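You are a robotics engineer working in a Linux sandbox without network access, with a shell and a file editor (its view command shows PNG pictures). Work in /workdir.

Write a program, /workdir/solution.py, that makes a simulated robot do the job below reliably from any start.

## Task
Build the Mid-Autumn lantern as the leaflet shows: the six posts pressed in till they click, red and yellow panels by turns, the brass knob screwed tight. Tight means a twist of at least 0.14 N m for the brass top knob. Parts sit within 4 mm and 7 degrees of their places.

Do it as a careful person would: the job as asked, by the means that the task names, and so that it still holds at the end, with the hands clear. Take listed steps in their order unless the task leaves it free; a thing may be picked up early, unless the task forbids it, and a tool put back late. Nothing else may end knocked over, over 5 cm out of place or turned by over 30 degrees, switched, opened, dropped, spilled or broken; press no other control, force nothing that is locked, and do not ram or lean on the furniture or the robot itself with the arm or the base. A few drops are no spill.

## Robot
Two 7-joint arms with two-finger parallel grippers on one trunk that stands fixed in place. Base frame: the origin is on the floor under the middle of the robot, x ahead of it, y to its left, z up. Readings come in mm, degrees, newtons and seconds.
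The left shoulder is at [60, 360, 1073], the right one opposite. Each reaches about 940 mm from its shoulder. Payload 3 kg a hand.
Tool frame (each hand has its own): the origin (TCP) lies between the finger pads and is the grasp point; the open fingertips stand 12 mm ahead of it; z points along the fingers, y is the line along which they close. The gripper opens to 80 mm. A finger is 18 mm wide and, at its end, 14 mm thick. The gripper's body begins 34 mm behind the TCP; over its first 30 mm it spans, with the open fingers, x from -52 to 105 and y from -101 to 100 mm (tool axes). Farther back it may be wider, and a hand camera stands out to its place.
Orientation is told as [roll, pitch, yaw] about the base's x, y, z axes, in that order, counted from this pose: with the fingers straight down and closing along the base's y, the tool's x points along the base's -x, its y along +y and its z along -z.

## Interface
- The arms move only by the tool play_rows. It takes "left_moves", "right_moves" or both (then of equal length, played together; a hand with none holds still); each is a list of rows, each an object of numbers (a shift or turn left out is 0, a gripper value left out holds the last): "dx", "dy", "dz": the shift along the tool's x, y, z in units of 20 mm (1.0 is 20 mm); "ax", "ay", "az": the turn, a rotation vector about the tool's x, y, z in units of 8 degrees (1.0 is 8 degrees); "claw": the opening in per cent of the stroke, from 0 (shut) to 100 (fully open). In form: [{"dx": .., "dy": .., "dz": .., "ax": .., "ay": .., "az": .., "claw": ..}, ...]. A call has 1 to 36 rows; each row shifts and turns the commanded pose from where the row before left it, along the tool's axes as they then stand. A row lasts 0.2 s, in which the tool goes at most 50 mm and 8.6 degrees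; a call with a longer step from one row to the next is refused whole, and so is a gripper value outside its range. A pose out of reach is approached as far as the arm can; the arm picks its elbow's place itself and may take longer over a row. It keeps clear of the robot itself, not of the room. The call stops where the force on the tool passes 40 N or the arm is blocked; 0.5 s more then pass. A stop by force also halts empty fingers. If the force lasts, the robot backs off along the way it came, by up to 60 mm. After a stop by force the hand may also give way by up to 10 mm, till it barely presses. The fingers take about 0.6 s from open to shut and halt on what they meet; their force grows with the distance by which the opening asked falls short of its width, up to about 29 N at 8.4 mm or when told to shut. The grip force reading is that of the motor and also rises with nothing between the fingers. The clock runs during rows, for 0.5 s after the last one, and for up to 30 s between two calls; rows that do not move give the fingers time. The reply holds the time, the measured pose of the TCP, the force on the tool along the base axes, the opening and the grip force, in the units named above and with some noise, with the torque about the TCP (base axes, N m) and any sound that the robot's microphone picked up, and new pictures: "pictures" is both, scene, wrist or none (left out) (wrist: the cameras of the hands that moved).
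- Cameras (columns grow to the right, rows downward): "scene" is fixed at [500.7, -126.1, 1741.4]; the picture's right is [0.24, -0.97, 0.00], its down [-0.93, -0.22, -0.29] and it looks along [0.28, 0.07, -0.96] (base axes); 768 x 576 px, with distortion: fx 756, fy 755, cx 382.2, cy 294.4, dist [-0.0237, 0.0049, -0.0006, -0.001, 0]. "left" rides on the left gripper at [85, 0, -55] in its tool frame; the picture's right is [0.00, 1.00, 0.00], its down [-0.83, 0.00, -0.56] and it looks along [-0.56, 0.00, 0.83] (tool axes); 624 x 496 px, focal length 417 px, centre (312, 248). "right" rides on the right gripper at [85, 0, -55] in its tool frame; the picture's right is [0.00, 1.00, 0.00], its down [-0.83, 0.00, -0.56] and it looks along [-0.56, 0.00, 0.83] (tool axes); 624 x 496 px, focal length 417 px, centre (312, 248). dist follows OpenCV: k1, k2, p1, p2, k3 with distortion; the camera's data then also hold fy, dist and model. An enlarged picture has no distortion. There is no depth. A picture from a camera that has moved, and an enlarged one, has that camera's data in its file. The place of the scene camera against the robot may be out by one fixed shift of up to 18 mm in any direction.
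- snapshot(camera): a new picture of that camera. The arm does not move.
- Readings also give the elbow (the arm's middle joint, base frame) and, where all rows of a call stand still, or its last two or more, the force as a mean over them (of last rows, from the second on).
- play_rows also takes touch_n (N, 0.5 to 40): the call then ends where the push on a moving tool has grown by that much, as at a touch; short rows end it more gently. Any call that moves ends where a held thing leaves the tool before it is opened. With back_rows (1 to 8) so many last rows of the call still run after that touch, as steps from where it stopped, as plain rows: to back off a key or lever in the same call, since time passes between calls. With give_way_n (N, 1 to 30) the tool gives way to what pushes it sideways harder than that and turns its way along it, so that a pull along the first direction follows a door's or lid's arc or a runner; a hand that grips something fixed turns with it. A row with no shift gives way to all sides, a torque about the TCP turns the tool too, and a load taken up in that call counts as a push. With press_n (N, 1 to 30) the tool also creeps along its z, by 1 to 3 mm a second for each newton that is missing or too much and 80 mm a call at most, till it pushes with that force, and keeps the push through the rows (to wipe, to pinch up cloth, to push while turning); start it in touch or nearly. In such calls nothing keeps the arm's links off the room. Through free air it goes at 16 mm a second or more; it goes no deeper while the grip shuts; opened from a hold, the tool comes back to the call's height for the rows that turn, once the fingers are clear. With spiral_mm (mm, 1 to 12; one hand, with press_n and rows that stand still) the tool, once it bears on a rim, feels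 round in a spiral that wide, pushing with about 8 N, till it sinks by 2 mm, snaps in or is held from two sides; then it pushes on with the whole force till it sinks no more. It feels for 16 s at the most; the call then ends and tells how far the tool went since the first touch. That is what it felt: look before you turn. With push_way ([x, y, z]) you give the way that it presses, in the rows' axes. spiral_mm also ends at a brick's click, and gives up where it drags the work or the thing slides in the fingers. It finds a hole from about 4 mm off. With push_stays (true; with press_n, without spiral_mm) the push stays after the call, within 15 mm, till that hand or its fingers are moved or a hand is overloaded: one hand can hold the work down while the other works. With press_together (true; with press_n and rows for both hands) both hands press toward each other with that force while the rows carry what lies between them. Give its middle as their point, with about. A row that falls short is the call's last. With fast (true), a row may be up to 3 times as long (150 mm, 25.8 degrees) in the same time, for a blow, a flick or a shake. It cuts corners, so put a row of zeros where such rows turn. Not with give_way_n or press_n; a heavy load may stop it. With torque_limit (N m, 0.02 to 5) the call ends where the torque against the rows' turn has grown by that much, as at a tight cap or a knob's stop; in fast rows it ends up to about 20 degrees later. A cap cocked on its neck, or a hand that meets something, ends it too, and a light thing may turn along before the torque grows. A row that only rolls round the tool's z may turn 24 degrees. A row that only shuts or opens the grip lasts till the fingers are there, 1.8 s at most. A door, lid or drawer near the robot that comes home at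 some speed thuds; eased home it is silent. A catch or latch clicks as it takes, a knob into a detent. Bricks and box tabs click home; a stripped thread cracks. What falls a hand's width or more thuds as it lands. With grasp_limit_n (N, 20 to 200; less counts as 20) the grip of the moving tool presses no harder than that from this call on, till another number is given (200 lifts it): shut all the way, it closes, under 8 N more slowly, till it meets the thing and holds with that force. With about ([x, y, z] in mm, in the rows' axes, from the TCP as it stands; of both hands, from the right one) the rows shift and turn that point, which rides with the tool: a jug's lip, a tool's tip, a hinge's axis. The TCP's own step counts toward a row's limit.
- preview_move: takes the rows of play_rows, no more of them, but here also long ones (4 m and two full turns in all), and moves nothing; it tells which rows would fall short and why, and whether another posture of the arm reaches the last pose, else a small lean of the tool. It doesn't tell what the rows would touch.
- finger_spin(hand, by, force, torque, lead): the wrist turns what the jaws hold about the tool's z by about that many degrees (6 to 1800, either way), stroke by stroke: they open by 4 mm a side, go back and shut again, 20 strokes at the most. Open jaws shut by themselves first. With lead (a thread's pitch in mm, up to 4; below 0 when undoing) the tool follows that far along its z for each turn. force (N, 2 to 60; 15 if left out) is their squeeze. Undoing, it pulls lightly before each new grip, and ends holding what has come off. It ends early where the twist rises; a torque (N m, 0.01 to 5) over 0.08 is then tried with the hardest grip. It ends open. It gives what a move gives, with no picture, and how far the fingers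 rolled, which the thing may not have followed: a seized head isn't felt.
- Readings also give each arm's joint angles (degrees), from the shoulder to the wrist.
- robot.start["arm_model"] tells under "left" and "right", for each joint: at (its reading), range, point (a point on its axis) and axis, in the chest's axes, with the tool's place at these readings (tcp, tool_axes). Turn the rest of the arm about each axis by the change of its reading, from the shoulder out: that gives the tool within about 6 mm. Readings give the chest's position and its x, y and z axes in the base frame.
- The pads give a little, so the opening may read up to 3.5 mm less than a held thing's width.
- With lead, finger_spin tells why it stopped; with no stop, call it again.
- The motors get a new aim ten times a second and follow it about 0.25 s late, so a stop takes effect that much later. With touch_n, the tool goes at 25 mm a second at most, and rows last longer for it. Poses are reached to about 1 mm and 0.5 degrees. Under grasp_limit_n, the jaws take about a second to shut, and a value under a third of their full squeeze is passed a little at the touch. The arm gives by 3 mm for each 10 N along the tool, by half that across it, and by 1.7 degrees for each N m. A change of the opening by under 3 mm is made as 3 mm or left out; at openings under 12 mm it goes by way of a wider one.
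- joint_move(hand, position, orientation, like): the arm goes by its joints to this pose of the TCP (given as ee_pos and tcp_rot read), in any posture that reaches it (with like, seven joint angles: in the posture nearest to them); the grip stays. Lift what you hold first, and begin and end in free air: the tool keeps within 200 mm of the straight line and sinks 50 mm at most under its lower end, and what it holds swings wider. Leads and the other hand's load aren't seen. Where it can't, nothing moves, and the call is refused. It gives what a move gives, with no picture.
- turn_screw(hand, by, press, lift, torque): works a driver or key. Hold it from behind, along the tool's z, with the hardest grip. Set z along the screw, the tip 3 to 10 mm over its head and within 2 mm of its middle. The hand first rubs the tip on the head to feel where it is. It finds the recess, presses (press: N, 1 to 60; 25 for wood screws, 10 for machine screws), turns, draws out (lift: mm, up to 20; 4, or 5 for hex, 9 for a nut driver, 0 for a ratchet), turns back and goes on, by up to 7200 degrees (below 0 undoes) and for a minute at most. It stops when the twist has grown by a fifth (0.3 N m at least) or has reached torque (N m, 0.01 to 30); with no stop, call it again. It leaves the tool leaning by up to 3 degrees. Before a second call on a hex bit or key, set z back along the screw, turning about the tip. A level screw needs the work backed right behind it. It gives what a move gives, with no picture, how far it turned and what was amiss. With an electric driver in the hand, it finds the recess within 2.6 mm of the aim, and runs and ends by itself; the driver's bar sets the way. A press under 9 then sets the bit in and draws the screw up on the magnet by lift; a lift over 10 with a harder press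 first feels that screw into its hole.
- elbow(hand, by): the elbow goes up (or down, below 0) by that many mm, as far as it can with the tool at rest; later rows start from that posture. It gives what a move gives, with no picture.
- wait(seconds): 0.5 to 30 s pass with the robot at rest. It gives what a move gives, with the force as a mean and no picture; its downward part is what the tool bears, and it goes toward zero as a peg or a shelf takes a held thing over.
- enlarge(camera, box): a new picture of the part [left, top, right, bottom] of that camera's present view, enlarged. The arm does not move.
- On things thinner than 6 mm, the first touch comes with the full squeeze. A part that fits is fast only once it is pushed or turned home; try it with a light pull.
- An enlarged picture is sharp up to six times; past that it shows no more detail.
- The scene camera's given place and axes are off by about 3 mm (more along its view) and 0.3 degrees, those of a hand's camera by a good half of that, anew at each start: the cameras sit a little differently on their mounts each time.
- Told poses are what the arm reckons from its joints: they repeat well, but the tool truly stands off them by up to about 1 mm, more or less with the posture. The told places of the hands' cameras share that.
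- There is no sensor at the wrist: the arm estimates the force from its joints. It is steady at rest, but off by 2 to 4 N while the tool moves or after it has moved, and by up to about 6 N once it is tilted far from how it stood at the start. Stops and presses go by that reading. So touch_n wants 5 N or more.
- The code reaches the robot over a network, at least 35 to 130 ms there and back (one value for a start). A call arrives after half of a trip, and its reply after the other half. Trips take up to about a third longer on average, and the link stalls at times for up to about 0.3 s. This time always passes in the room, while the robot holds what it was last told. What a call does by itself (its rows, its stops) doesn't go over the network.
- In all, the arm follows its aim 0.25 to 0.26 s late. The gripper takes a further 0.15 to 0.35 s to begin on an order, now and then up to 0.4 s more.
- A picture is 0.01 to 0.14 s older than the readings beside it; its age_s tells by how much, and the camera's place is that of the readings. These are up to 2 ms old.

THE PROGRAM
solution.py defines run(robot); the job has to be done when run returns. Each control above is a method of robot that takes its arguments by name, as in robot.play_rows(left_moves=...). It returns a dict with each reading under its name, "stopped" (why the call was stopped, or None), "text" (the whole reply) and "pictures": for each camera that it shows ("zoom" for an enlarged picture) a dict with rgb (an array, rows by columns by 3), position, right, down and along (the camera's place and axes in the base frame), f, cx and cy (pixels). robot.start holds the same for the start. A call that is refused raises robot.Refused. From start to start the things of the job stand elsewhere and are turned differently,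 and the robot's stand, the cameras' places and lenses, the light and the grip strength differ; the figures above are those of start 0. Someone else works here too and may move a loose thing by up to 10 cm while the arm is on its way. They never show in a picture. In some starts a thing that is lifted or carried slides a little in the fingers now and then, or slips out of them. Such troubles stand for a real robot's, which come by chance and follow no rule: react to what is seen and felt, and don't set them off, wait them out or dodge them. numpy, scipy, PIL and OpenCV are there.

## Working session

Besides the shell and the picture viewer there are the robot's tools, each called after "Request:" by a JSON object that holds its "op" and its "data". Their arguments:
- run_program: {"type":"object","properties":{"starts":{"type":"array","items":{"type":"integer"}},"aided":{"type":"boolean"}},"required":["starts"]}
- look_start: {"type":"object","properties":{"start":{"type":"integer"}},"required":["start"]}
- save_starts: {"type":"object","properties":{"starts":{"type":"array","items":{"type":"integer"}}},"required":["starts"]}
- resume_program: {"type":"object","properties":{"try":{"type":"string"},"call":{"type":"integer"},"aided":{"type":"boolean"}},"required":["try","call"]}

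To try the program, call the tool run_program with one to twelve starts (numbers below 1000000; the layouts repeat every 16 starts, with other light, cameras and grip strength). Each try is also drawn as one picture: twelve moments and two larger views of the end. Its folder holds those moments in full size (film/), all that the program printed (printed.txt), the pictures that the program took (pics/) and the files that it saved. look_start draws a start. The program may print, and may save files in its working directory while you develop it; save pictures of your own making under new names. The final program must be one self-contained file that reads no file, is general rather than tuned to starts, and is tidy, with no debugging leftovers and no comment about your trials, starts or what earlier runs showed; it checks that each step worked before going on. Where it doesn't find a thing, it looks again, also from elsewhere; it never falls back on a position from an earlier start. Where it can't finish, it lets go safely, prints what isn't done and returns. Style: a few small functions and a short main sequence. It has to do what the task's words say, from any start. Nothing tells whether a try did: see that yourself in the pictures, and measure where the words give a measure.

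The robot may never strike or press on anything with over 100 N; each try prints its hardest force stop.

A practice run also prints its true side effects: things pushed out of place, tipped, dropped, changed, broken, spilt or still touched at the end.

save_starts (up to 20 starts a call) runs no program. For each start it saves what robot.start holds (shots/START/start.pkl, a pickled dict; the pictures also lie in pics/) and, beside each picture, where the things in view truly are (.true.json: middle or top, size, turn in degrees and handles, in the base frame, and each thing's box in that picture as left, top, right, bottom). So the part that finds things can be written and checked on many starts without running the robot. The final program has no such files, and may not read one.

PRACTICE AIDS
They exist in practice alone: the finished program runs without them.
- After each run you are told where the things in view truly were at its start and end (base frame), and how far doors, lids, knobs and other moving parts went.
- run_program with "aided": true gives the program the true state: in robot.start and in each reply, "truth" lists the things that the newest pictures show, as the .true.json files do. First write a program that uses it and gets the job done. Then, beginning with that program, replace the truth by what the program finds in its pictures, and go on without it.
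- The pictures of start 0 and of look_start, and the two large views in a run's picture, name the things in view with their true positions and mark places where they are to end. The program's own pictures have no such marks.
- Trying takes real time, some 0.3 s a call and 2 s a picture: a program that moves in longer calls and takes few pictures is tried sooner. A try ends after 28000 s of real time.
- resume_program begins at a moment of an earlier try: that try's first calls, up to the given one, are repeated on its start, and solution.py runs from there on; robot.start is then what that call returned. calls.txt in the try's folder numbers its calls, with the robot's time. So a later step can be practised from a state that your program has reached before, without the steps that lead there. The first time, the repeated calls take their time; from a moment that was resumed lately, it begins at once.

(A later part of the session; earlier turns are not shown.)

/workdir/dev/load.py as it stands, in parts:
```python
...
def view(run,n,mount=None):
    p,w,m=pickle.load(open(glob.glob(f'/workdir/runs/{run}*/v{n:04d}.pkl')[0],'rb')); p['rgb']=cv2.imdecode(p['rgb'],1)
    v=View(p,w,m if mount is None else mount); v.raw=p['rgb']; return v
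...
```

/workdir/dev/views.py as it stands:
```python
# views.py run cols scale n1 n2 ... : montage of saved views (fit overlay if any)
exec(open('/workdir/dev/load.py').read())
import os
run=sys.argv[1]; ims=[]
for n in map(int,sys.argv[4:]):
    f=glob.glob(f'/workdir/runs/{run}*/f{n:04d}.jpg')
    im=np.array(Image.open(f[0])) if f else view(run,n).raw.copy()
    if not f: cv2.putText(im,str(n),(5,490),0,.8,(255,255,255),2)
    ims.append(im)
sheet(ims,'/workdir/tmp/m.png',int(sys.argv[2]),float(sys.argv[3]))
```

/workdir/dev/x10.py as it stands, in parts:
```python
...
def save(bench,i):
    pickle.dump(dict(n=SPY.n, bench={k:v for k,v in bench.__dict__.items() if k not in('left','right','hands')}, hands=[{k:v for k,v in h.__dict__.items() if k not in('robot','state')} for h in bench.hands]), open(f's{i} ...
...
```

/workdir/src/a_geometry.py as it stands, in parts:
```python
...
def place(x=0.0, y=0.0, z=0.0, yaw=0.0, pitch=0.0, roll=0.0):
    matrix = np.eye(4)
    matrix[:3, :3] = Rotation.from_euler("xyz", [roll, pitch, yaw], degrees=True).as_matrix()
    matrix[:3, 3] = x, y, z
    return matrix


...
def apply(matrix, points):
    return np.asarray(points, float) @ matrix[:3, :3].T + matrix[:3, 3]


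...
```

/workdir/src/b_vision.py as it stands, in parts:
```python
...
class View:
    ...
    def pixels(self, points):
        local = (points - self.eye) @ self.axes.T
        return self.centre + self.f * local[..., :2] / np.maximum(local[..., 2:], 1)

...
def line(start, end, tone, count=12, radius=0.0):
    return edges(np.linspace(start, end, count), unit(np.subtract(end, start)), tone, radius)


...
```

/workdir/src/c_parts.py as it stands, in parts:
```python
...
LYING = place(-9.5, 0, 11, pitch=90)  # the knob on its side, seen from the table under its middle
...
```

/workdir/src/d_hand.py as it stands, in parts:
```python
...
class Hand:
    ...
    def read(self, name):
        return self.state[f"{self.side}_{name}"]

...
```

```bash
cd /workdir && for s in 39 41 34 44; do echo "#### $s"; sed -n '/^== 21/,$p' runs/026_start$s/full.txt | cut -c1-700; done
```

```text
#### 39
== 21 install knob call 541 t 917.0 real 2022
plan knob left (0, 16, 0, 0, 21, 16) [11.1, 7.4] [635.6 263.1 736.   60.    0. ] [ 627.5  -103.97  928.99 -140.39    0.  ]
picked knob 20.8
   in hand [-0.48  0.08 -1.5 ] 0.5675675675675675
   steer 18 [-0.1  -0.97]
   steer 12 [0.83 0.47]
   steer 7 [-0.78  0.24]
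   steer 2.5 [ 0.71 -0.47]
   short 6.122845380622039 [0.5, 0.8, -1.2]
time: 1009.1
left_ee_pos: [628.9, -101.3, 936.6]
left_tcp_rot: [-1.2, 0.1, 118.2]
left_wrist_force: [0.0, -0.3, 0.8]
left_mean force: [-0.01, -0.02, 0.92]
left_wrist_torque: [0.05, -0.06, 0.06]
left_gripper_width: 33.8
left_gripper_force: 0.0
left_joint angles: [12.5, 47.2, 38.0, 77.7, -31.1, 64.9, -187.3]
left_elbow: [319.1, 251.0, 1240.2]
right_ee_pos: [479.9, -450.3, 1078.9]
right_tcp_rot: [0.2, 0.0, 0.0]
right_wrist_force: [-0.2, 0.7, -0.7]
right_mean force: [-0.18, 0.72, -0.63]
right_wrist_torque: [-0.24, -0.01, 0.01]
right_gripper_width: 20.8
right_gripper_force: 0.0
right_joint angles: [-29.3, -21.6, 15.9, 139.3, 6.8, 61.8, -17.7]
right_elbow: [34.1, -319.0, 1396.1]
chest position: [0.0, 0.1, 1073.2]
chest axes: [[1.0, 0.0, 0.0], [0.0, 1.0, 0.0], [0.0, 0.0, 1.0]]
fingers rolled: 1000.0
strokes: 7
time: 1068.7
left_ee_pos: [630.0, -99.0, 935.0]
left_tcp_rot: [-0.9, -0.4, 107.6]
left_wrist_force: [1.3, 0.4, 2.1]
left_mean force: [1.43, 0.2, 2.02]
left_wrist_torque: [-0.18, 0.13, 0.17]
left_gripper_width: 33.0
left_gripper_force: 0.1
left_joint angles: [10.0, 48.9, 41.7, 77.4, -34.4, 66.2, -196.6]
left_elbow: [324.9, 257.0, 1234.0]
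right_ee_pos: [480.0, -450.2, 1078.9]
right_tcp_rot: [0.2, 0.0, 0.0]
right_wrist_force: [0.1, 1.3, -0.1]
right_mean force: [0.08, 1.36, -0.07]
right_wrist_torque: [-0.27, -0.16, -0.08]
right_gripper_width: 20.8
right_gripper_force: 0.1
right_joint angles: [-29.1, -21.6, 15.8, 139.3, 6.8, 61.8, -17.6]
right_elbow: [34.0, -320.2, 1396.0]
chest position: [0.0, 0.1, 1073.2]
chest axes: [[1.0, 0.0, 0.0], [0.0, 1.0, 0.0], [0.0, 0.0, 1.0]]
fingers rolled: 910.0
strokes: 6
time: 1140.0
left_ee_pos: [629.5, -99.5, 934.5]
left_tcp_rot: [0.2, 1.0, -132.4]
left_wrist_force: [0.8, 0.4, -1.1]
left_mean force: [0.91, 0.61, -1.14]
left_wrist_torque: [-0.07, 0.14, -0.06]
left_gripper_width: 33.0
left_gripper_force: 0.0
left_joint angles: [22.1, 43.1, 23.3, 78.5, -18.9, 62.0, -83.7]
left_elbow: [299.1, 228.0, 1251.9]
right_ee_pos: [479.9, -450.2, 1078.9]
right_tcp_rot: [0.2, 0.0, 0.0]
right_wrist_force: [0.0, 0.6, -0.9]
right_mean force: [0.0, 0.5, -0.9]
right_wrist_torque: [-0.09, -0.15, -0.14]
right_gripper_width: 20.8
right_gripper_force: 0.0
right_joint angles: [-29.0, -21.6, 15.7, 139.3, 6.7, 61.8, -17.6]
right_elbow: [34.0, -320.2, 1396.0]
chest position: [0.0, 0.1, 1073.2]
chest axes: [[1.0, 0.0, 0.0], [0.0, 1.0, 0.0], [0.0, 0.0, 1.0]]
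fingers rolled: 600.0
strokes: 8
   sits [6.84 0.12 0.  ] 0.3076923076923077
done
#### 41
== 21 install knob call 507 t 831.3 real 1965
plan knob left (0, 16, 0, 0, 21, 16) [11.2, 7.7] [611.3 269.4 736.    0.    0. ] [637.28 -37.98 928.93 -45.48  -0.  ]
picked knob 21.0
   in hand [ 1.08 -0.21 -4.32] 0.6666666666666666
   steer 18 [-0.33  0.06]
   steer 12 [-0.47  0.07]
   steer 7 [-0.01 -0.19]
   steer 2.5 [0.03 0.09]
   short 3.7192706418278476 [2.2, 0.9, 2.3]
time: 920.6
left_ee_pos: [636.2, -38.4, 939.7]
left_tcp_rot: [-0.4, 2.2, 111.1]
left_wrist_force: [0.5, 1.4, 0.7]
left_mean force: [0.52, 1.43, 0.66]
left_wrist_torque: [-0.42, -0.21, 0.08]
left_gripper_width: 33.6
left_gripper_force: 0.1
left_joint angles: [0.2, 42.0, 43.5, 89.8, -31.5, 58.9, -197.0]
left_elbow: [315.8, 302.1, 1267.9]
right_ee_pos: [478.7, -449.7, 1081.4]
right_tcp_rot: [-0.3, -0.1, 0.0]
right_wrist_force: [-1.3, 0.3, 0.8]
right_mean force: [-1.31, 0.3, 0.75]
right_wrist_torque: [0.02, -0.04, -0.08]
right_gripper_width: 21.3
right_gripper_force: 0.0
right_joint angles: [-36.9, -23.1, 23.1, 139.3, 9.7, 62.3, -20.0]
right_elbow: [35.8, -301.0, 1393.0]
chest position: [-0.3, -0.1, 1072.9]
chest axes: [[1.0, 0.0, 0.0], [0.0, 1.0, 0.0], [0.0, 0.0, 1.0]]
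fingers rolled: 1110.0
strokes: 7
time: 980.6
left_ee_pos: [636.1, -38.1, 940.2]
left_tcp_rot: [0.0, 2.1, 110.6]
left_wrist_force: [-1.2, 1.6, 0.0]
left_mean force: [-1.08, 1.64, 0.09]
left_wrist_torque: [-0.4, -0.12, 0.14]
left_gripper_width: 32.5
left_gripper_force: 0.1
left_joint angles: [-1.4, 43.2, 45.8, 89.4, -33.1, 60.0, -196.8]
left_elbow: [319.9, 306.9, 1263.7]
right_ee_pos: [478.7, -449.7, 1081.4]
right_tcp_rot: [-0.3, -0.1, 0.0]
right_wrist_force: [-1.5, -0.3, 0.2]
right_mean force: [-1.48, -0.29, 0.18]
right_wrist_torque: [-0.04, -0.15, -0.07]
right_gripper_width: 21.3
right_gripper_force: 0.1
right_joint angles: [-36.8, -23.1, 23.0, 139.3, 9.6, 62.3, -20.0]
right_elbow: [36.1, -301.9, 1393.1]
chest position: [-0.3, -0.1, 1072.9]
chest axes: [[1.0, 0.0, 0.0], [0.0, 1.0, 0.0], [0.0, 0.0, 1.0]]
fingers rolled: 900.0
strokes: 6
time: 1028.1
left_ee_pos: [634.8, -38.4, 955.4]
left_tcp_rot: [1.7, -1.5, -112.2]
left_wrist_force: [0.2, 0.3, 4.0]
left_mean force: [0.14, 0.42, 5.19]
left_wrist_torque: [0.02, -0.09, 0.13]
left_gripper_width: 0.0
left_gripper_force: 20.7
left_joint angles: [15.3, 34.1, 23.5, 90.7, -14.2, 56.3, -69.5]
left_elbow: [283.0, 265.0, 1292.0]
right_ee_pos: [478.7, -449.7, 1081.5]
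right_tcp_rot: [-0.3, -0.1, 0.0]
right_wrist_force: [-2.5, -0.5, 0.8]
right_mean force: [-2.43, -0.5, 0.83]
right_wrist_torque: [-0.05, -0.33, -0.03]
right_gripper_width: 21.3
right_gripper_force: 0.0
right_joint angles: [-36.7, -23.1, 22.9, 139.3, 9.6, 62.3, -20.0]
right_elbow: [36.1, -301.9, 1393.1]
chest position: [-0.3, -0.1, 1072.9]
chest axes: [[1.0, 0.0, 0.0], [0.0, 1.0, 0.0], [0.0, 0.0, 1.0]]
fingers rolled: 363.0
strokes: 4
stopped: the grip shut on nothing
   sits [-1.61  3.97 -0.  ] 0.38461538461538464
File "solution.py", line 1067, in run
    for h in bench.hands: h.rest()
                          ~~~~~~^^
  File "solution.py", line 490, in rest
    self.travel([480, 450 * self.sign, 1080, 0, 0])
    ~~~~~~~~~~~^^^^^^^^^^^^^^^^^^^^^^^^^^^^^^^^^^^^
  File "solution.py", line 484, in travel
    self.move(*self.route(np.array(pose, float), hang))
    ~~~~~~~~~^^^^^^^^^^^^^^^^^^^^^^^^^^^^^^^^^^^^^^^^^^
  File "solution.py", line 467, in move
    raise Trouble(f"the {self.side} arm did not get there: {stopped or 'out of reach'}")
<run_path>.Trouble: the left arm did not get there: out of reach

#### 34
== 21 install knob call 542 t 923.8 real 2090
plan knob left (0, 16, 0, 0, 21, 16) [11.2, 7.7] [608.8 248.8 736.    0.    0. ] [ 633.79  -49.86  929.08 -181.15   -0.  ]
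picked knob 20.7
   in hand [ 3.73  0.02 -6.2 ] 0.7297297297297297
   steer 18 [-0.03  0.86]
   steer 12 [-0.17 -0.54]
   steer 7 [ 0.07 -0.16]
   steer 2.5 [ 0.16 -0.26]
   short 1.6096366389709829 [-1.1, 0.1, 2.7]
time: 971.5
left_ee_pos: [640.0, -49.6, 936.2]
left_tcp_rot: [-5.0, 2.9, -54.9]
left_wrist_force: [0.3, -1.5, 3.2]
left_mean force: [0.34, -1.53, 3.34]
left_wrist_torque: [0.16, -0.06, 0.14]
left_gripper_width: 0.0
left_gripper_force: 26.4
left_joint angles: [3.5, 48.2, 43.8, 79.1, -29.2, 69.6, -5.3]
left_elbow: [331.0, 286.0, 1238.9]
right_ee_pos: [480.4, -449.7, 1080.3]
right_tcp_rot: [-0.1, 0.0, 0.0]
right_wrist_force: [-0.7, 0.0, -0.2]
right_mean force: [-0.58, 0.0, -0.14]
right_wrist_torque: [0.09, -0.23, 0.13]
right_gripper_width: 20.5
right_gripper_force: 0.0
right_joint angles: [-9.7, -20.8, -2.1, 139.3, -1.0, 61.5, -11.2]
right_elbow: [25.0, -357.1, 1398.0]
chest position: [-0.1, -0.2, 1073.0]
chest axes: [[1.0, 0.0, 0.0], [0.0, 1.0, 0.0], [0.0, 0.0, 1.0]]
heard: thud
fingers rolled: 60.0
strokes: 1
stopped: the grip shut on nothing
   sits [ 0.87 -3.    0.  ] 0.3684210526315789
done
#### 44
== 21 install knob call 628 t 1099.0 real 2373
plan knob left (0, 16, 0, 0, 21, 16) [11.2, 8.0] [609.4 309.9 736.   -0.    0. ] [ 633.05   -0.23  928.79 -148.12    0.  ]
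picked knob 21.0
   in hand [ 2.68  0.37 -3.23] 0.5135135135135135
   steer 18 [-0.38  0.22]
   steer 12 [-0.4  0. ]
   steer 7 [0.03 0.32]
   steer 2.5 [0.07 0.18]
   short 5.074635435039113 [-0.6, 0.5, 1.0]
time: 1149.9
left_ee_pos: [635.8, 2.3, 938.2]
left_tcp_rot: [-0.2, 0.1, -68.3]
left_wrist_force: [-0.7, -1.2, 0.2]
left_mean force: [-0.56, -1.2, 0.18]
left_wrist_torque: [0.26, -0.04, -0.03]
left_gripper_width: 0.0
left_gripper_force: 18.0
left_joint angles: [161.6, -55.6, -112.0, 91.9, -53.9, 71.0, -7.9]
left_elbow: [348.0, 375.0, 1226.1]
right_ee_pos: [480.5, -449.7, 1080.4]
right_tcp_rot: [0.1, 0.1, 0.1]
right_wrist_force: [-1.5, -0.2, 0.2]
right_mean force: [-1.43, -0.31, 0.2]
right_wrist_torque: [-0.06, -0.4, 0.03]
right_gripper_width: 80.0
right_gripper_force: 0.1
right_joint angles: [-124.2, 43.1, 121.9, 136.7, -37.1, 73.7, 18.2]
right_elbow: [14.0, -552.0, 1333.0]
chest position: [0.2, 0.1, 1072.9]
chest axes: [[1.0, 0.0, 0.0], [0.0, 1.0, 0.0], [0.0, 0.0, 1.0]]
heard: thud
fingers rolled: 100.0
strokes: 2
stopped: the grip shut on nothing
   sits [-0.39 -2.96  0.  ] 0.3333333333333333
done
```

View /workdir/start0/pics/000_scene.png

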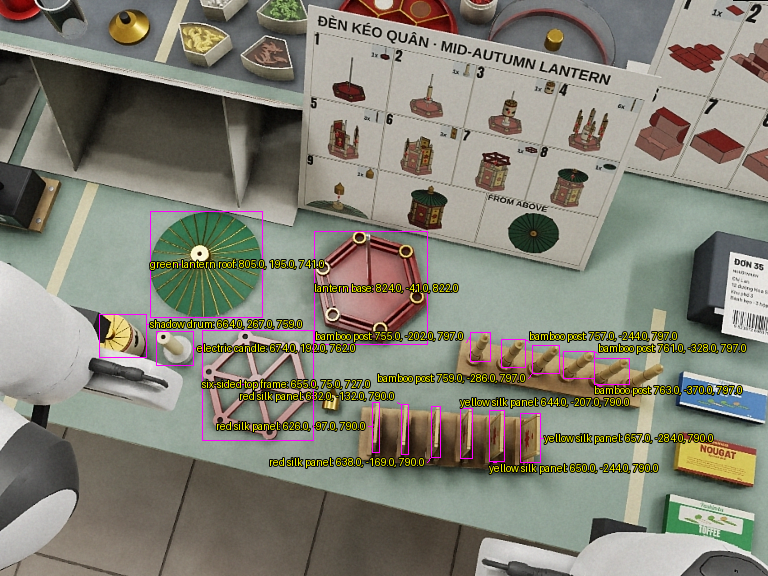

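```bash
cd /workdir && for s in 39 41; do echo "#### $s"; n=$(grep '^== 21' runs/026_start$s/full.txt | awk '{print $6}'); awk -v n=$n '($1+0>n) || (p && /^   fit/) {p=1; print}' runs/026_start$s/log.txt | cut -c1-260 | sed 's/ q\[[^]]*\]//'; done; ls runs/026_start39 | grep -v '^[fv]0'
```

```text
#### 39
542 l preview_move 5 {} every row is in reach [0.4s]
543 l preview_move 12 {} every row is in reach [0.2s]
544 l play_rows 6 {} t919.2 [636.0, 262.9, 955.7] [-0.3, -0.1, 60.2] F[0.1, 2.2, -0.2] w34.9 g0.0   [2.0s]
545 l enlarge 0 {'camera': 'left', 'box': [257, 67, 372, 158]} ['stopped', '5.43 times; it has an f, cx and cy of its own', 'truth'] [0.8s]
   fit [545] [635.33 261.47 720.  ] rpy[ 0.  0. 60.] moved[-0.14 -0.2   0.  ] agree 0.72
546 l play_rows 3 {} t920.6 [635.9, 262.9, 955.8] [-0.3, -0.1, 60.2] F[0.3, 2.7, 0.0] w37.8 g0.1   [1.8s]
547 l play_rows 7 {} t922.6 [636.2, 261.3, 768.8] [-0.1, 0.0, 60.2] F[0.9, -0.5, -0.4] w37.8 g0.0   [2.9s]
548 l play_rows 4 {'touch_n': 6} t924.8 [635.9, 261.2, 737.0] [-0.2, 0.0, 60.2] F[1.4, 2.7, 0.7] w37.8 g0.1   [3.2s]
549 l play_rows 3 {} t926.6 [635.9, 261.1, 737.0] [-0.2, 0.0, 60.2] F[1.7, 2.5, 0.6] w20.8 g31.1   [3.1s]
550 l play_rows 4 {} t928.2 [636.0, 261.0, 761.6] [-0.2, 0.0, 60.2] F[1.1, 2.4, -1.9] w20.8 g30.6   [3.7s]
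551 l play_rows 36 {} t936.0 [629.3, -103.9, 962.4] [0.0, 0.1, -139.9] F[1.3, 1.3, -0.7] w20.8 g31.1   [21.2s]
552 l play_rows 3 {} t937.2 [627.9, -104.2, 961.2] [0.0, 0.1, -140.3] F[2.7, 2.1, -0.9] w20.8 g30.7   [3.6s]
553 l play_rows 3 {} t938.3 [628.1, -104.1, 965.0] [0.0, 0.1, -140.3] F[1.8, 0.8, -2.5] w20.8 g31.0   [2.9s]
554 l enlarge 0 {'camera': 'left', 'box': [114, 181, 510, 496]} ['stopped', '1.57 times; it has an f, cx and cy of its own', 'truth'] [0.9s]
   fit [554] [ 628.54 -103.84  947.5 ] rpy[  -0.37   -1.11 -140.32] moved[-1.47 -1.39 -1.51] agree 0.57
555 l enlarge 0 {'camera': 'left', 'box': [53, 0, 568, 409]} ['stopped', '1.21 times; it has an f, cx and cy of its own', 'truth'] [1.5s]
   fit [555] [ 628.65 -102.64  870.99] rpy[  0.     0.   138.15] moved[0.69 0.5  0.  ] agree 0.22
556 l play_rows 3 {} t940.2 [627.2, -105.0, 964.8] [0.2, 1.2, -140.8] F[0.9, 0.1, -2.0] w20.8 g31.1   [3.6s]
557 l play_rows 3 {'touch_n': 6} t941.4 [627.3, -105.2, 959.0] [0.2, 1.2, -140.8] F[0.8, 1.4, -2.6] w20.8 g30.8   [3.0s]
558 l play_rows 5 {'touch_n': 6} t943.0 [627.1, -103.5, 953.9] [0.2, 1.2, -140.8] F[1.4, -1.0, -1.7] w20.8 g31.3   [4.2s]
559 l play_rows 4 {'touch_n': 6} t944.4 [626.0, -104.7, 948.8] [0.2, 1.2, -140.8] F[2.9, -0.1, -0.8] w20.8 g31.0   [3.3s]
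560 l play_rows 4 {'touch_n': 6} t945.8 [627.6, -104.3, 943.9] [0.2, 1.2, -140.8] F[0.4, 0.6, -1.7] w20.8 g30.7   [3.6s]
561 l play_rows 6 {'touch_n': 6} t947.3 [627.2, -103.5, 939.1] [0.1, 1.2, -140.8] F[-0.5, 0.6, -0.2] w20.8 g30.9 stopped in row 5 (left hand): the force on the tool changed by as much as was asked; the commanded pose
562 l play_rows 4 {'touch_n': 6} t948.4 [627.5, -103.6, 939.6] [0.3, 1.2, -140.9] F[0.5, 0.8, -1.2] w20.8 g30.7 stopped in row 3 (left hand): the force on the tool changed by as much as was asked; the commanded pose 
563 l finger_spin 0 {'hand': 'left', 'by': 1800, 'force': 15, 'torque': 0.19, 'lead': 1} t1009.1 [628.9, -101.3, 936.6] [-1.2, 0.1, 118.2] F[0.0, -0.3, 0.8] w33.8 g0.0   [200.2s]
564 l finger_spin 0 {'hand': 'left', 'by': 1800, 'force': 15, 'torque': 0.19, 'lead': 1} t1068.7 [630.0, -99.0, 935.0] [-0.9, -0.4, 107.6] F[1.3, 0.4, 2.1] w33.0 g0.1   [177.2s]
565 l finger_spin 0 {'hand': 'left', 'by': 1800, 'force': 15, 'torque': 0.19, 'lead': 1} t1140.0 [629.5, -99.5, 934.5] [0.2, 1.0, -132.4] F[0.8, 0.4, -1.1] w33.0 g0.0   [313.4s]
566 l play_rows 6 {} t1142.0 [629.5, -99.5, 934.5] [0.2, 1.0, -132.4] F[1.1, 0.5, -1.1] w48.9 g0.0   [3.8s]
567 l play_rows 3 {} t1143.2 [629.7, -99.6, 955.4] [0.2, 1.0, -132.4] F[1.0, 0.2, 0.5] w48.9 g0.1   [2.1s]
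568 l enlarge 0 {'camera': 'left', 'box': [56, 0, 573, 411]} ['stopped', '1.21 times; it has an f, cx and cy of its own', 'truth'] [1.1s]
   fit [568] [631.52 -97.35 870.99] rpy[  0.     0.   152.72] moved[0.19 0.45 0.  ] agree 0.26
569 l enlarge 0 {'camera': 'left', 'box': [166, 219, 466, 457]} ['stopped', '2.08 times; it has an f, cx and cy of its own', 'truth'] [1.2s]
   fit [569] [ 622.31 -108.42  912.99] rpy[   0.      0.   -140.39] moved[-0.37 -0.79  0.  ] agree 0.31
570 l play_rows 21 {} t1148.5 [478.0, 449.6, 1082.1] [0.2, 0.0, 0.2] F[1.2, -0.4, -0.7] w48.9 g0.2   [7.4s]
571 l play_rows 3 {} t1149.7 [480.2, 449.9, 1079.4] [0.2, 0.0, 0.2] F[1.6, 0.3, 0.3] w48.9 g0.0   [1.7s]
572 r play_rows 2 {} t1150.6 [480.0, -450.1, 1078.8] [0.2, 0.0, 0.0] F[-0.6, 1.6, -1.2] w20.8 g0.0   [1.8s]
#### 41
508 l preview_move 5 {} every row is in reach [0.4s]
509 l preview_move 6 {} every row is in reach [0.1s]
510 l play_rows 6 {} t833.4 [612.2, 269.8, 955.6] [-0.2, -0.3, -0.1] F[0.1, -0.9, 0.9] w34.7 g0.0   [2.4s]
511 l enlarge 0 {'camera': 'left', 'box': [255, 64, 370, 156]} ['stopped', '5.39 times; it has an f, cx and cy of its own', 'truth'] [0.8s]
   fit [511] [612.73 268.77 720.  ] rpy[0. 0. 0.] moved[-0.07 -0.03  0.  ] agree 0.77
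512 l play_rows 3 {} t834.7 [612.2, 269.8, 955.6] [-0.2, -0.3, -0.1] F[0.1, -0.8, 0.9] w37.8 g0.0   [2.0s]
513 l play_rows 7 {} t836.7 [613.7, 268.1, 768.2] [-0.2, -0.1, 0.0] F[0.5, 1.0, 0.7] w37.8 g0.0   [1.9s]
514 l play_rows 4 {'touch_n': 6} t838.9 [614.0, 267.7, 736.1] [-0.2, -0.1, 0.0] F[0.1, 1.2, 0.8] w37.8 g0.0   [2.5s]
515 l play_rows 3 {} t840.5 [614.0, 267.6, 736.1] [-0.3, -0.1, -0.1] F[0.1, 1.1, 0.7] w21.0 g26.6   [2.9s]
516 l play_rows 4 {} t841.9 [613.9, 268.2, 761.4] [-0.2, -0.1, 0.0] F[-0.6, 1.9, 0.2] w21.0 g27.4   [3.7s]
517 l play_rows 15 {} t845.6 [638.7, -37.8, 962.5] [0.0, -0.4, -45.4] F[0.6, 1.7, 2.0] w21.0 g26.8   [9.6s]
518 l play_rows 3 {} t846.8 [637.5, -37.9, 961.4] [0.0, 0.1, -45.4] F[1.2, 0.7, 2.1] w21.0 g26.8   [3.3s]
519 l play_rows 3 {} t847.9 [637.3, -37.9, 964.7] [0.0, 0.1, -45.4] F[0.2, 2.0, 0.6] w21.0 g26.9   [3.2s]
520 l enlarge 0 {'camera': 'left', 'box': [114, 181, 510, 496]} ['stopped', '1.57 times; it has an f, cx and cy of its own', 'truth'] [0.8s]
   fit [520] [637.88 -38.79 944.38] rpy[ -0.08   2.66 -45.42] moved[ 3.14 -1.92 -4.33] agree 0.67
521 l enlarge 0 {'camera': 'left', 'box': [54, 0, 570, 410]} ['stopped', '1.21 times; it has an f, cx and cy of its own', 'truth'] [1.6s]
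   fit [521] [635.98 -38.33 870.93] rpy[  0.     0.   171.37] moved[-0.32  0.21  0.  ] agree 0.59
522 l play_rows 4 {} t849.9 [634.9, -37.3, 965.0] [0.0, -2.5, -38.5] F[1.1, 1.1, -0.5] w21.0 g26.5   [4.0s]
523 l play_rows 3 {'touch_n': 6} t851.0 [634.8, -37.2, 962.1] [0.0, -2.5, -38.5] F[0.3, 1.9, -0.4] w21.0 g27.1   [2.8s]
524 l play_rows 5 {'touch_n': 6} t852.7 [634.9, -37.3, 956.6] [0.0, -2.5, -38.5] F[0.4, 2.5, 0.9] w21.0 g26.7   [4.5s]
525 l play_rows 4 {'touch_n': 6} t854.1 [634.7, -36.8, 951.1] [0.0, -2.5, -38.6] F[0.2, 1.4, 0.1] w21.0 g26.8   [3.5s]
526 l play_rows 4 {'touch_n': 6} t855.4 [634.5, -37.0, 946.7] [0.0, -2.5, -38.5] F[0.5, 0.7, 0.2] w21.0 g26.0   [2.9s]
527 l play_rows 6 {'touch_n': 6} t857.1 [634.8, -37.1, 939.9] [0.0, -2.5, -38.5] F[2.3, 1.3, 2.2] w21.0 g26.8 stopped in row 5 (left hand): the force on the tool changed by as much as was asked; the commanded pose now
528 l play_rows 4 {'touch_n': 6} t858.3 [634.8, -37.1, 939.9] [0.0, -2.5, -38.6] F[2.2, 0.9, 2.3] w21.0 g26.8 stopped in row 4 (left hand): the force on the tool changed by as much as was asked; the commanded pose now
529 l finger_spin 0 {'hand': 'left', 'by': 1800, 'force': 15, 'torque': 0.19, 'lead': 1} t920.6 [636.2, -38.4, 939.7] [-0.4, 2.2, 111.1] F[0.5, 1.4, 0.7] w33.6 g0.1   [229.0s]
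530 l finger_spin 0 {'hand': 'left', 'by': 1800, 'force': 15, 'torque': 0.19, 'lead': 1} t980.6 [636.1, -38.1, 940.2] [0.0, 2.1, 110.6] F[-1.2, 1.6, 0.0] w32.5 g0.1   [162.7s]
531 l finger_spin 0 {'hand': 'left', 'by': 1800, 'force': 15, 'torque': 0.19, 'lead': 1} t1028.1 [634.8, -38.4, 955.4] [1.7, -1.5, -112.2] F[0.2, 0.3, 4.0] w0.0 g20.7 the grip shut on nothing  [122.9s]
532 l play_rows 6 {} t1030.3 [634.8, -38.4, 955.4] [1.7, -1.5, -112.2] F[0.3, 0.3, 3.8] w16.0 g0.1   [6.2s]
533 l play_rows 2 {} t1031.2 [634.8, -38.4, 955.4] [1.7, -1.5, -112.2] F[0.3, 0.3, 3.8] w16.0 g0.2   [0.8s]
534 l enlarge 0 {'camera': 'left', 'box': [35, 0, 577, 431]} ['stopped', '1.15 times; it has an f, cx and cy of its own', 'truth'] [0.7s]
   fit [534] [636.49 -37.42 870.93] rpy[  0.     0.   165.03] moved[0.17 0.36 0.  ] agree 0.30
535 l enlarge 0 {'camera': 'left', 'box': [157, 199, 465, 444]} ['stopped', '2.02 times; it has an f, cx and cy of its own', 'truth'] [0.8s]
   fit [535] [637.2  -34.23 912.93] rpy[  0.     0.   -38.63] moved[ 0.81 -0.17  0.  ] agree 0.38
536 l play_rows 36 {} t1038.0 [534.7, 274.9, 1034.9] [0.0, -0.4, 88.8] F[1.3, 0.3, 1.9] w16.0 g0.0   [5.3s]
537 l play_rows 2 {} t1039.0 [534.3, 274.6, 1034.9] [0.1, -0.4, 88.8] F[1.0, 0.9, 2.4] w16.0 g0.1   [1.5s]
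calls.txt
film
film.png
full.txt
log.txt
pics
printed.txt
s0.pkl
s1.pkl
s10.pkl
s11.pkl
s12.pkl
s13.pkl
s14.pkl
s15.pkl
s16.pkl
s17.pkl
s18.pkl
s19.pkl
s2.pkl
s20.pkl
s21.pkl
s3.pkl
s4.pkl
s5.pkl
s6.pkl
s7.pkl
s8.pkl
s9.pkl
solution.py
truth.txt
```

```bash
cd /workdir && python dev/views.py 026_start39 3 0.8 545 554 555 568 569 && cp tmp/m.png tmp/m1.png && python dev/views.py 026_start41 3 0.8 511 520 521 534 535 && cp tmp/m.png tmp/m2.png; tail -30 runs/026_start39/printed.txt | cut -c1-1500; grep -h "^56[89]" runs/026_start39/truth.txt | cut -c1-1800
```

```text
TROUBLE bring_base_near it is not between the fingers call 81
TROUBLE install panel 5 the right arm did not get there: out of reach call 435
done
568 [{'name': 'lantern base', 'centre': [631.0, -99.0, 822.0], 'size': [166.0, 144.0, 204.0], 'yaw': -22.0, 'tilt': 0, 'foot_top_z': [720.0, 924.0]}, {'name': 'red silk panel', 'centre': [611.0, -150.0, 794.0], 'size': [48.0, 4.0, 116.0], 'yaw': -22.0, 'tilt': 4, 'foot_top_z': [736.0, 852.0]}, {'name': 'yellow silk panel', 'centre': [651.0, -47.0, 794.0], 'size': [48.0, 4.0, 116.0], 'yaw': 158.0, 'tilt': 4, 'foot_top_z': [736.0, 852.0]}, {'name': 'red silk panel', 'centre': [685.0, -90.0, 794.0], 'size': [48.0, 4.0, 116.0], 'yaw': 98.0, 'tilt': 4, 'foot_top_z': [736.0, 852.0]}, {'name': 'shadow drum', 'centre': [630.0, -99.0, 797.0], 'size': [54.0, 54.0, 79.0], 'yaw': 133.0, 'tilt': 0, 'foot_top_z': [758.0, 837.0]}, {'name': 'yellow silk panel', 'centre': [669.0, -148.0, 794.0], 'size': [48.0, 4.0, 116.0], 'yaw': 38.0, 'tilt': 4, 'foot_top_z': [736.0, 852.0]}, {'name': 'red silk panel', 'centre': [592.0, -49.0, 794.0], 'size': [48.0, 4.0, 116.0], 'yaw': 38.0, 'tilt': 4, 'foot_top_z': [736.0, 852.0]}, {'name': 'yellow silk panel', 'centre': [576.0, -107.0, 794.0],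 'size': [48.0, 4.0, 116.0], 'yaw': 98.0, 'tilt': 4, 'foot_top_z': [736.0, 852.0]}, {'name': 'green lantern roof', 'centre': [630.0, -99.0, 891.0], 'size': [158.0, 158.0, 42.0], 'yaw': -55.0, 'tilt': 0, 'foot_top_z': [870.0, 912.0]}, {'name': 'electric candle', 'centre': [631.0, -99.0, 778.0], 'size': [38.0, 38.0, 84.0], 'yaw': -59.0, 'tilt': 0, 'foot_top_z': [736.0, 820.0]}, {'name': 'six-sided top frame', 'centre': [630.0, -99.0, 863.0], 'size': [155.0, 134.0, 14.0], 'yaw': 98.0, 'tilt': 0, 'foot_top_z': [856.0, 870.0]}, {'name': 'bamboo post', 'centre': [684.0, -56.0, 802.0], 'size': [12.0, 12.0, 131.0], 'yaw': 53.0, 'tilt': 0, 'foot_top_z': [736.0, 867.0]}, {'name': 'bamboo post', 'centre': [694.0, -124.0, 8
569 [{'name': 'lantern base', 'centre': [631.0, -99.0, 822.0], 'size': [166.0, 144.0, 204.0], 'yaw': -22.0, 'tilt': 0, 'foot_top_z': [720.0, 924.0]}, {'name': 'red silk panel', 'centre': [611.0, -150.0, 794.0], 'size': [48.0, 4.0, 116.0], 'yaw': -22.0, 'tilt': 4, 'foot_top_z': [736.0, 852.0]}, {'name': 'yellow silk panel', 'centre': [651.0, -47.0, 794.0], 'size': [48.0, 4.0, 116.0], 'yaw': 158.0, 'tilt': 4, 'foot_top_z': [736.0, 852.0]}, {'name': 'red silk panel', 'centre': [685.0, -90.0, 794.0], 'size': [48.0, 4.0, 116.0], 'yaw': 98.0, 'tilt': 4, 'foot_top_z': [736.0, 852.0]}, {'name': 'shadow drum', 'centre': [630.0, -99.0, 797.0], 'size': [54.0, 54.0, 79.0], 'yaw': 133.0, 'tilt': 0, 'foot_top_z': [758.0, 837.0]}, {'name': 'yellow silk panel', 'centre': [669.0, -148.0, 794.0], 'size': [48.0, 4.0, 116.0], 'yaw': 38.0, 'tilt': 4, 'foot_top_z': [736.0, 852.0]}, {'name': 'red silk panel', 'centre': [592.0, -49.0, 794.0], 'size': [48.0, 4.0, 116.0], 'yaw': 38.0, 'tilt': 4, 'foot_top_z': [736.0, 852.0]}, {'name': 'yellow silk panel', 'centre': [576.0, -107.0, 794.0],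 'size': [48.0, 4.0, 116.0], 'yaw': 98.0, 'tilt': 4, 'foot_top_z': [736.0, 852.0]}, {'name': 'green lantern roof', 'centre': [630.0, -99.0, 891.0], 'size': [158.0, 158.0, 42.0], 'yaw': -55.0, 'tilt': 0, 'foot_top_z': [870.0, 912.0]}, {'name': 'electric candle', 'centre': [631.0, -99.0, 778.0], 'size': [38.0, 38.0, 84.0], 'yaw': -59.0, 'tilt': 0, 'foot_top_z': [736.0, 820.0]}, {'name': 'six-sided top frame', 'centre': [630.0, -99.0, 863.0], 'size': [155.0, 134.0, 14.0], 'yaw': 98.0, 'tilt': 0, 'foot_top_z': [856.0, 870.0]}, {'name': 'bamboo post', 'centre': [684.0, -56.0, 802.0], 'size': [12.0, 12.0, 131.0], 'yaw': 53.0, 'tilt': 0, 'foot_top_z': [736.0, 867.0]}, {'name': 'bamboo post', 'centre': [694.0, -124.0, 8
```

View /workdir/tmp/m1.png

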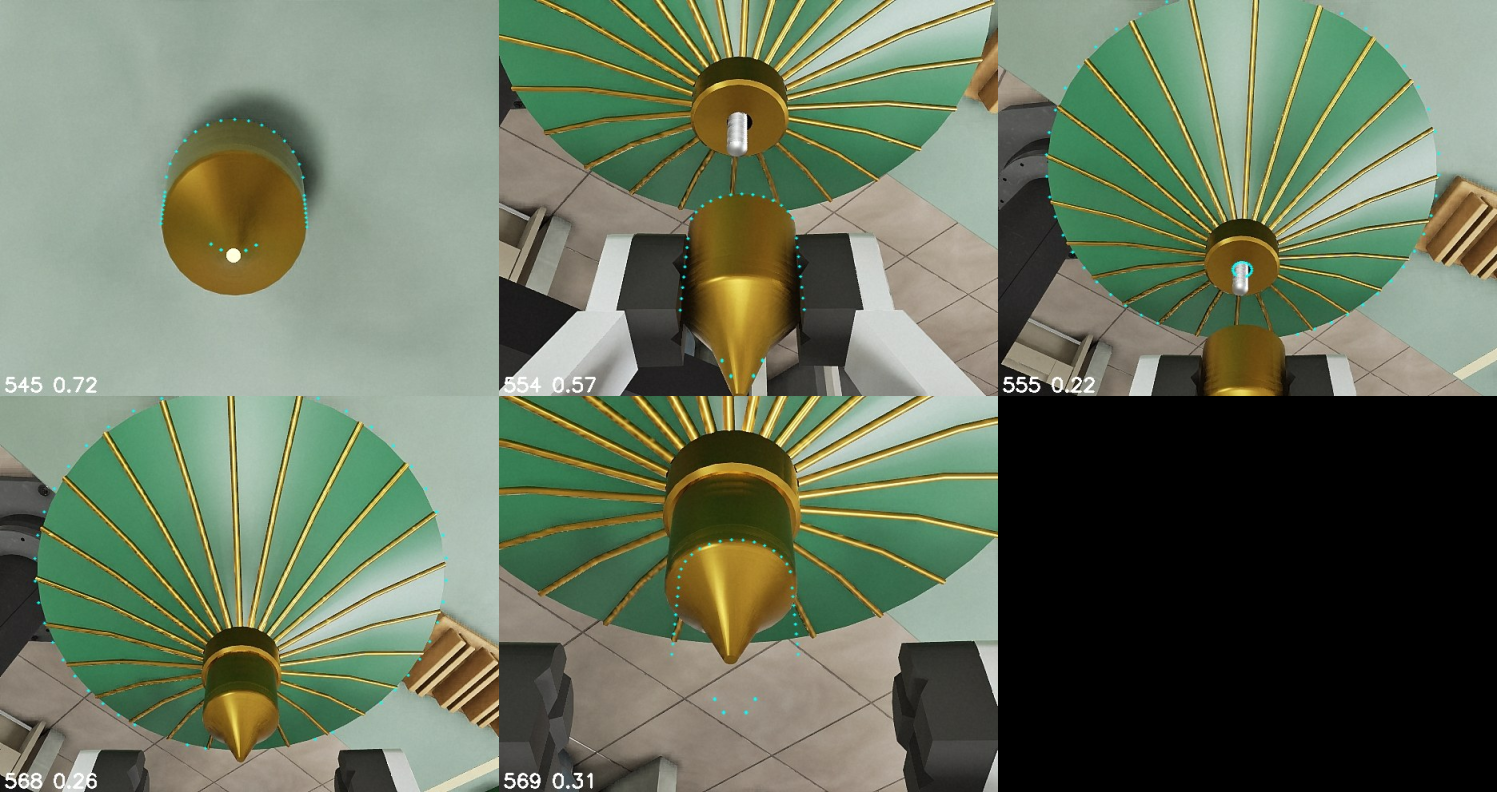

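View /workdir/tmp/m2.png

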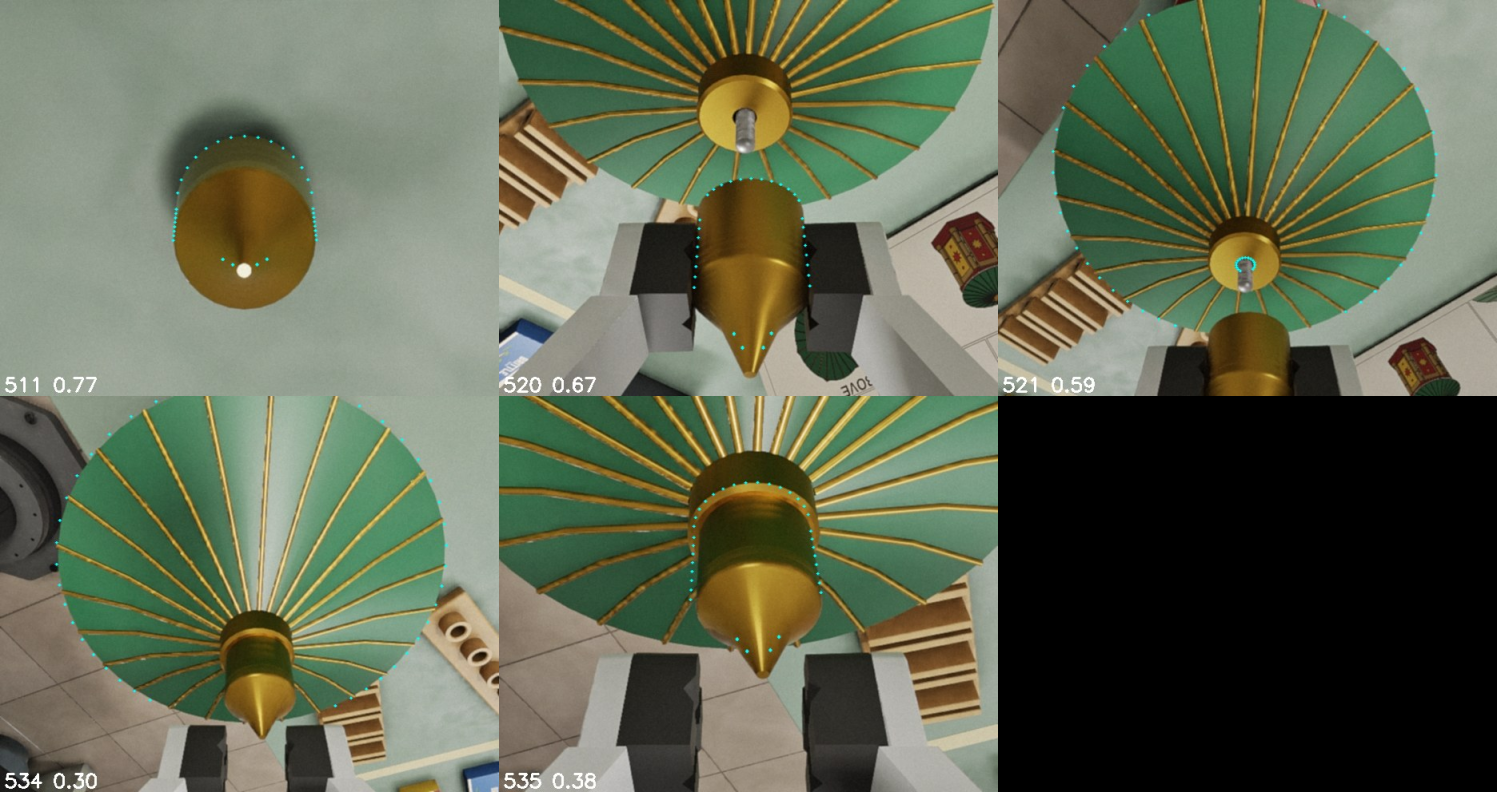

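```bash
cd /workdir && grep -n "knob" runs/026_start41/full.txt | head; grep -n "enlarge" runs/026_start41/log.txt | tail -8 | cut -c1-120; grep -A3 '^== 20' runs/026_start39/full.txt; grep -n "enlarge" runs/026_start39/log.txt | tail -8 | cut -c1-120; cat dev/data.py
```

```text
35:lying knob [696.2 -46.3] 9.700000000000001 [0.9061698913574219, 1.0]
36:plan lying knob left (0, 14.5, 0, 0, 21.0, 14) [10.3, 11.2] [696.2 -46.3 734.5   9.7   0. ] [ 610.   270.   734.5 -150.     0. ]
37:picked lying knob 21.3
188:== 20 stand_knob call 492 t 797.3 real 1894
189:lying knob [611.3 269.4] -148.1 [0.8907449642817179, 1.0]
190:plan lying knob left (4, 16.5, 0, 46, 21, 14) [11.2, 11.2] [ 607.9   267.29  736.5  -148.1    46.  ] [609.73 269.4  737.49   0.   -28.  ]
191:picked lying knob 20.7
192:== 21 install knob call 507 t 831.3 real 1965
193:plan knob left (0, 16, 0, 0, 21, 16) [11.2, 7.7] [611.3 269.4 736.    0.    0. ] [637.28 -37.98 928.93 -45.48  -0.  ]
194:picked knob 21.0
574:491 l enlarge 0 {'camera': 'left', 'box': [135, 0, 483, 277]} ['stopped', '1.79 times; it has an f, cx and cy of its
575:492 l enlarge 0 {'camera': 'left', 'box': [38, 0, 574, 426]} ['stopped', '1.16 times; it has an f, cx and cy of its 
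578:494 l enlarge 0 {'camera': 'left', 'box': [232, 183, 395, 313]} ['stopped', '3.82 times; it has an f, cx and cy of i
595:511 l enlarge 0 {'camera': 'left', 'box': [255, 64, 370, 156]} ['stopped', '5.39 times; it has an f, cx and cy of it
605:520 l enlarge 0 {'camera': 'left', 'box': [114, 181, 510, 496]} ['stopped', '1.57 times; it has an f, cx and cy of i
607:521 l enlarge 0 {'camera': 'left', 'box': [54, 0, 570, 410]} ['stopped', '1.21 times; it has an f, cx and cy of its 
621:534 l enlarge 0 {'camera': 'left', 'box': [35, 0, 577, 431]} ['stopped', '1.15 times; it has an f, cx and cy of its 
623:535 l enlarge 0 {'camera': 'left', 'box': [157, 199, 465, 444]} ['stopped', '2.02 times; it has an f, cx and cy of i
== 20 stand_knob call 526 t 883.5 real 1958
lying knob [635.6 263.1] -134.9 [0.9150232076644897, 1.0]
plan lying knob left (4, 16.5, 0, 46, 21, 14) [11.2, 11.2] [ 632.78  260.27  736.5  -134.9    46.  ] [634.82 261.74 737.49  60.   -28.  ]
picked lying knob 20.8
609:525 l enlarge 0 {'camera': 'left', 'box': [159, 61, 466, 304]} ['stopped', '2.03 times; it has an f, cx and cy of it
610:526 l enlarge 0 {'camera': 'left', 'box': [55, 31, 577, 445]} ['stopped', '1.20 times; it has an f, cx and cy of its
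613:528 l enlarge 0 {'camera': 'left', 'box': [231, 183, 395, 314]} ['stopped', '3.79 times; it has an f, cx and cy of i
630:545 l enlarge 0 {'camera': 'left', 'box': [257, 67, 372, 158]} ['stopped', '5.43 times; it has an f, cx and cy of it
640:554 l enlarge 0 {'camera': 'left', 'box': [114, 181, 510, 496]} ['stopped', '1.57 times; it has an f, cx and cy of i
642:555 l enlarge 0 {'camera': 'left', 'box': [53, 0, 568, 409]} ['stopped', '1.21 times; it has an f, cx and cy of its 
656:568 l enlarge 0 {'camera': 'left', 'box': [56, 0, 573, 411]} ['stopped', '1.21 times; it has an f, cx and cy of its 
658:569 l enlarge 0 {'camera': 'left', 'box': [166, 219, 466, 457]} ['stopped', '2.08 times; it has an f, cx and cy of i
import json,pickle,numpy as np,glob
def truth(s):
    out={}
    for f in glob.glob(f'/workdir/shots/{s%16}/pics/*.true.json'):
        for t in json.load(open(f))['things']:
            n=t['name']; k=next(k for k in ['base','red','yellow','drum','candle','roof','frame','post','knob','rack',n] if k in n)
            if not any(np.allclose(t['centre'],o['centre']) for o in out.get(k,[])): out.setdefault(k,[]).append(t)
    return out
def survey(s):
    return pickle.load(open(sorted(glob.glob(f'/workdir/runs/*_start{s}/survey.pkl'))[-1],'rb'))
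def proj(p,P):
    q=(np.array(P,float)-p['position'])@np.array([p['right'],p['down'],p['along']]).T
    return np.array([p['cx'],p['cy']])+p['f']*q[...,:2]/q[...,2:]
```

```bash
cd /workdir && cat > tmp/k1.py <<'E'
exec(open('/workdir/dev/load.py').read())
ims=[]
for run,n,at in (('026_start41',494,place(611.3,269.4,720,-148.1)),('026_start39',528,place(635.6,263.1,720,-134.9))):
    v=view(run,n); K=at@LYING
    # rectify onto the plane through the axis (z=731): image x = knob axis, y = across
    zs=np.arange(-4,36,0.05); ys=np.arange(-14,14,0.05)
    P=apply(K,np.stack(np.broadcast_arrays(0,ys[:,None],zs[None,:]),-1).reshape(-1,3))
    px=v.pixels(P).reshape(len(ys),len(zs),2).astype('f4')
    im=cv2.remap(v.raw,px[...,0],px[...,1],cv2.INTER_CUBIC)
    for z in range(0,36,2): cv2.line(im,(int((z+4)*20),0),(int((z+4)*20),560),(255,255,255) if z%10 else (0,0,255),1)
    for y in range(-12,13,2): cv2.line(im,(0,int((y+14)*20)),(20,int((y+14)*20)),(255,0,0),1)
    ims.append(im)
    r,g,b=np.log(cv2.remap(v.rgb,px[...,0],px[...,1],cv2.INTER_LINEAR)).transpose(2,0,1)
    m=(r-b)>0.25
    print([(z,round(m[:,int((z+4)*20)].sum()*.025,2)) for z in range(-1,34)])
Image.fromarray(np.hstack(ims)).save('tmp/m.png')
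E
python tmp/k1.py
```

```text
[(-1, 8.35), (0, 10.82), (1, 10.85), (2, 10.88), (3, 10.88), (4, 10.9), (5, 10.88), (6, 10.85), (7, 10.9), (8, 10.88), (9, 10.88), (10, 10.9), (11, 10.75), (12, 10.7), (13, 10.68), (14, 10.58), (15, 10.48), (16, 10.42), (17, 10.73), (18, 10.1), (19, 9.22), (20, 8.35), (21, 7.32), (22, 6.38), (23, 5.4), (24, 4.7), (25, 4.18), (26, 3.65), (27, 3.18), (28, 2.7), (29, 2.2), (30, 1.7), (31, 1.2), (32, 0.0), (33, 0.0)]
[(-1, 2.25), (0, 10.8), (1, 10.88), (2, 10.88), (3, 10.88), (4, 10.9), (5, 10.9), (6, 10.88), (7, 10.9), (8, 10.88), (9, 10.9), (10, 10.9), (11, 10.92), (12, 10.88), (13, 10.9), (14, 10.88), (15, 10.9), (16, 10.9), (17, 10.8), (18, 10.3), (19, 9.48), (20, 8.5), (21, 7.48), (22, 6.5), (23, 5.52), (24, 4.75), (25, 4.25), (26, 3.72), (27, 3.25), (28, 2.78), (29, 2.28), (30, 1.8), (31, 1.33), (32, 0.0), (33, 0.0)]
```

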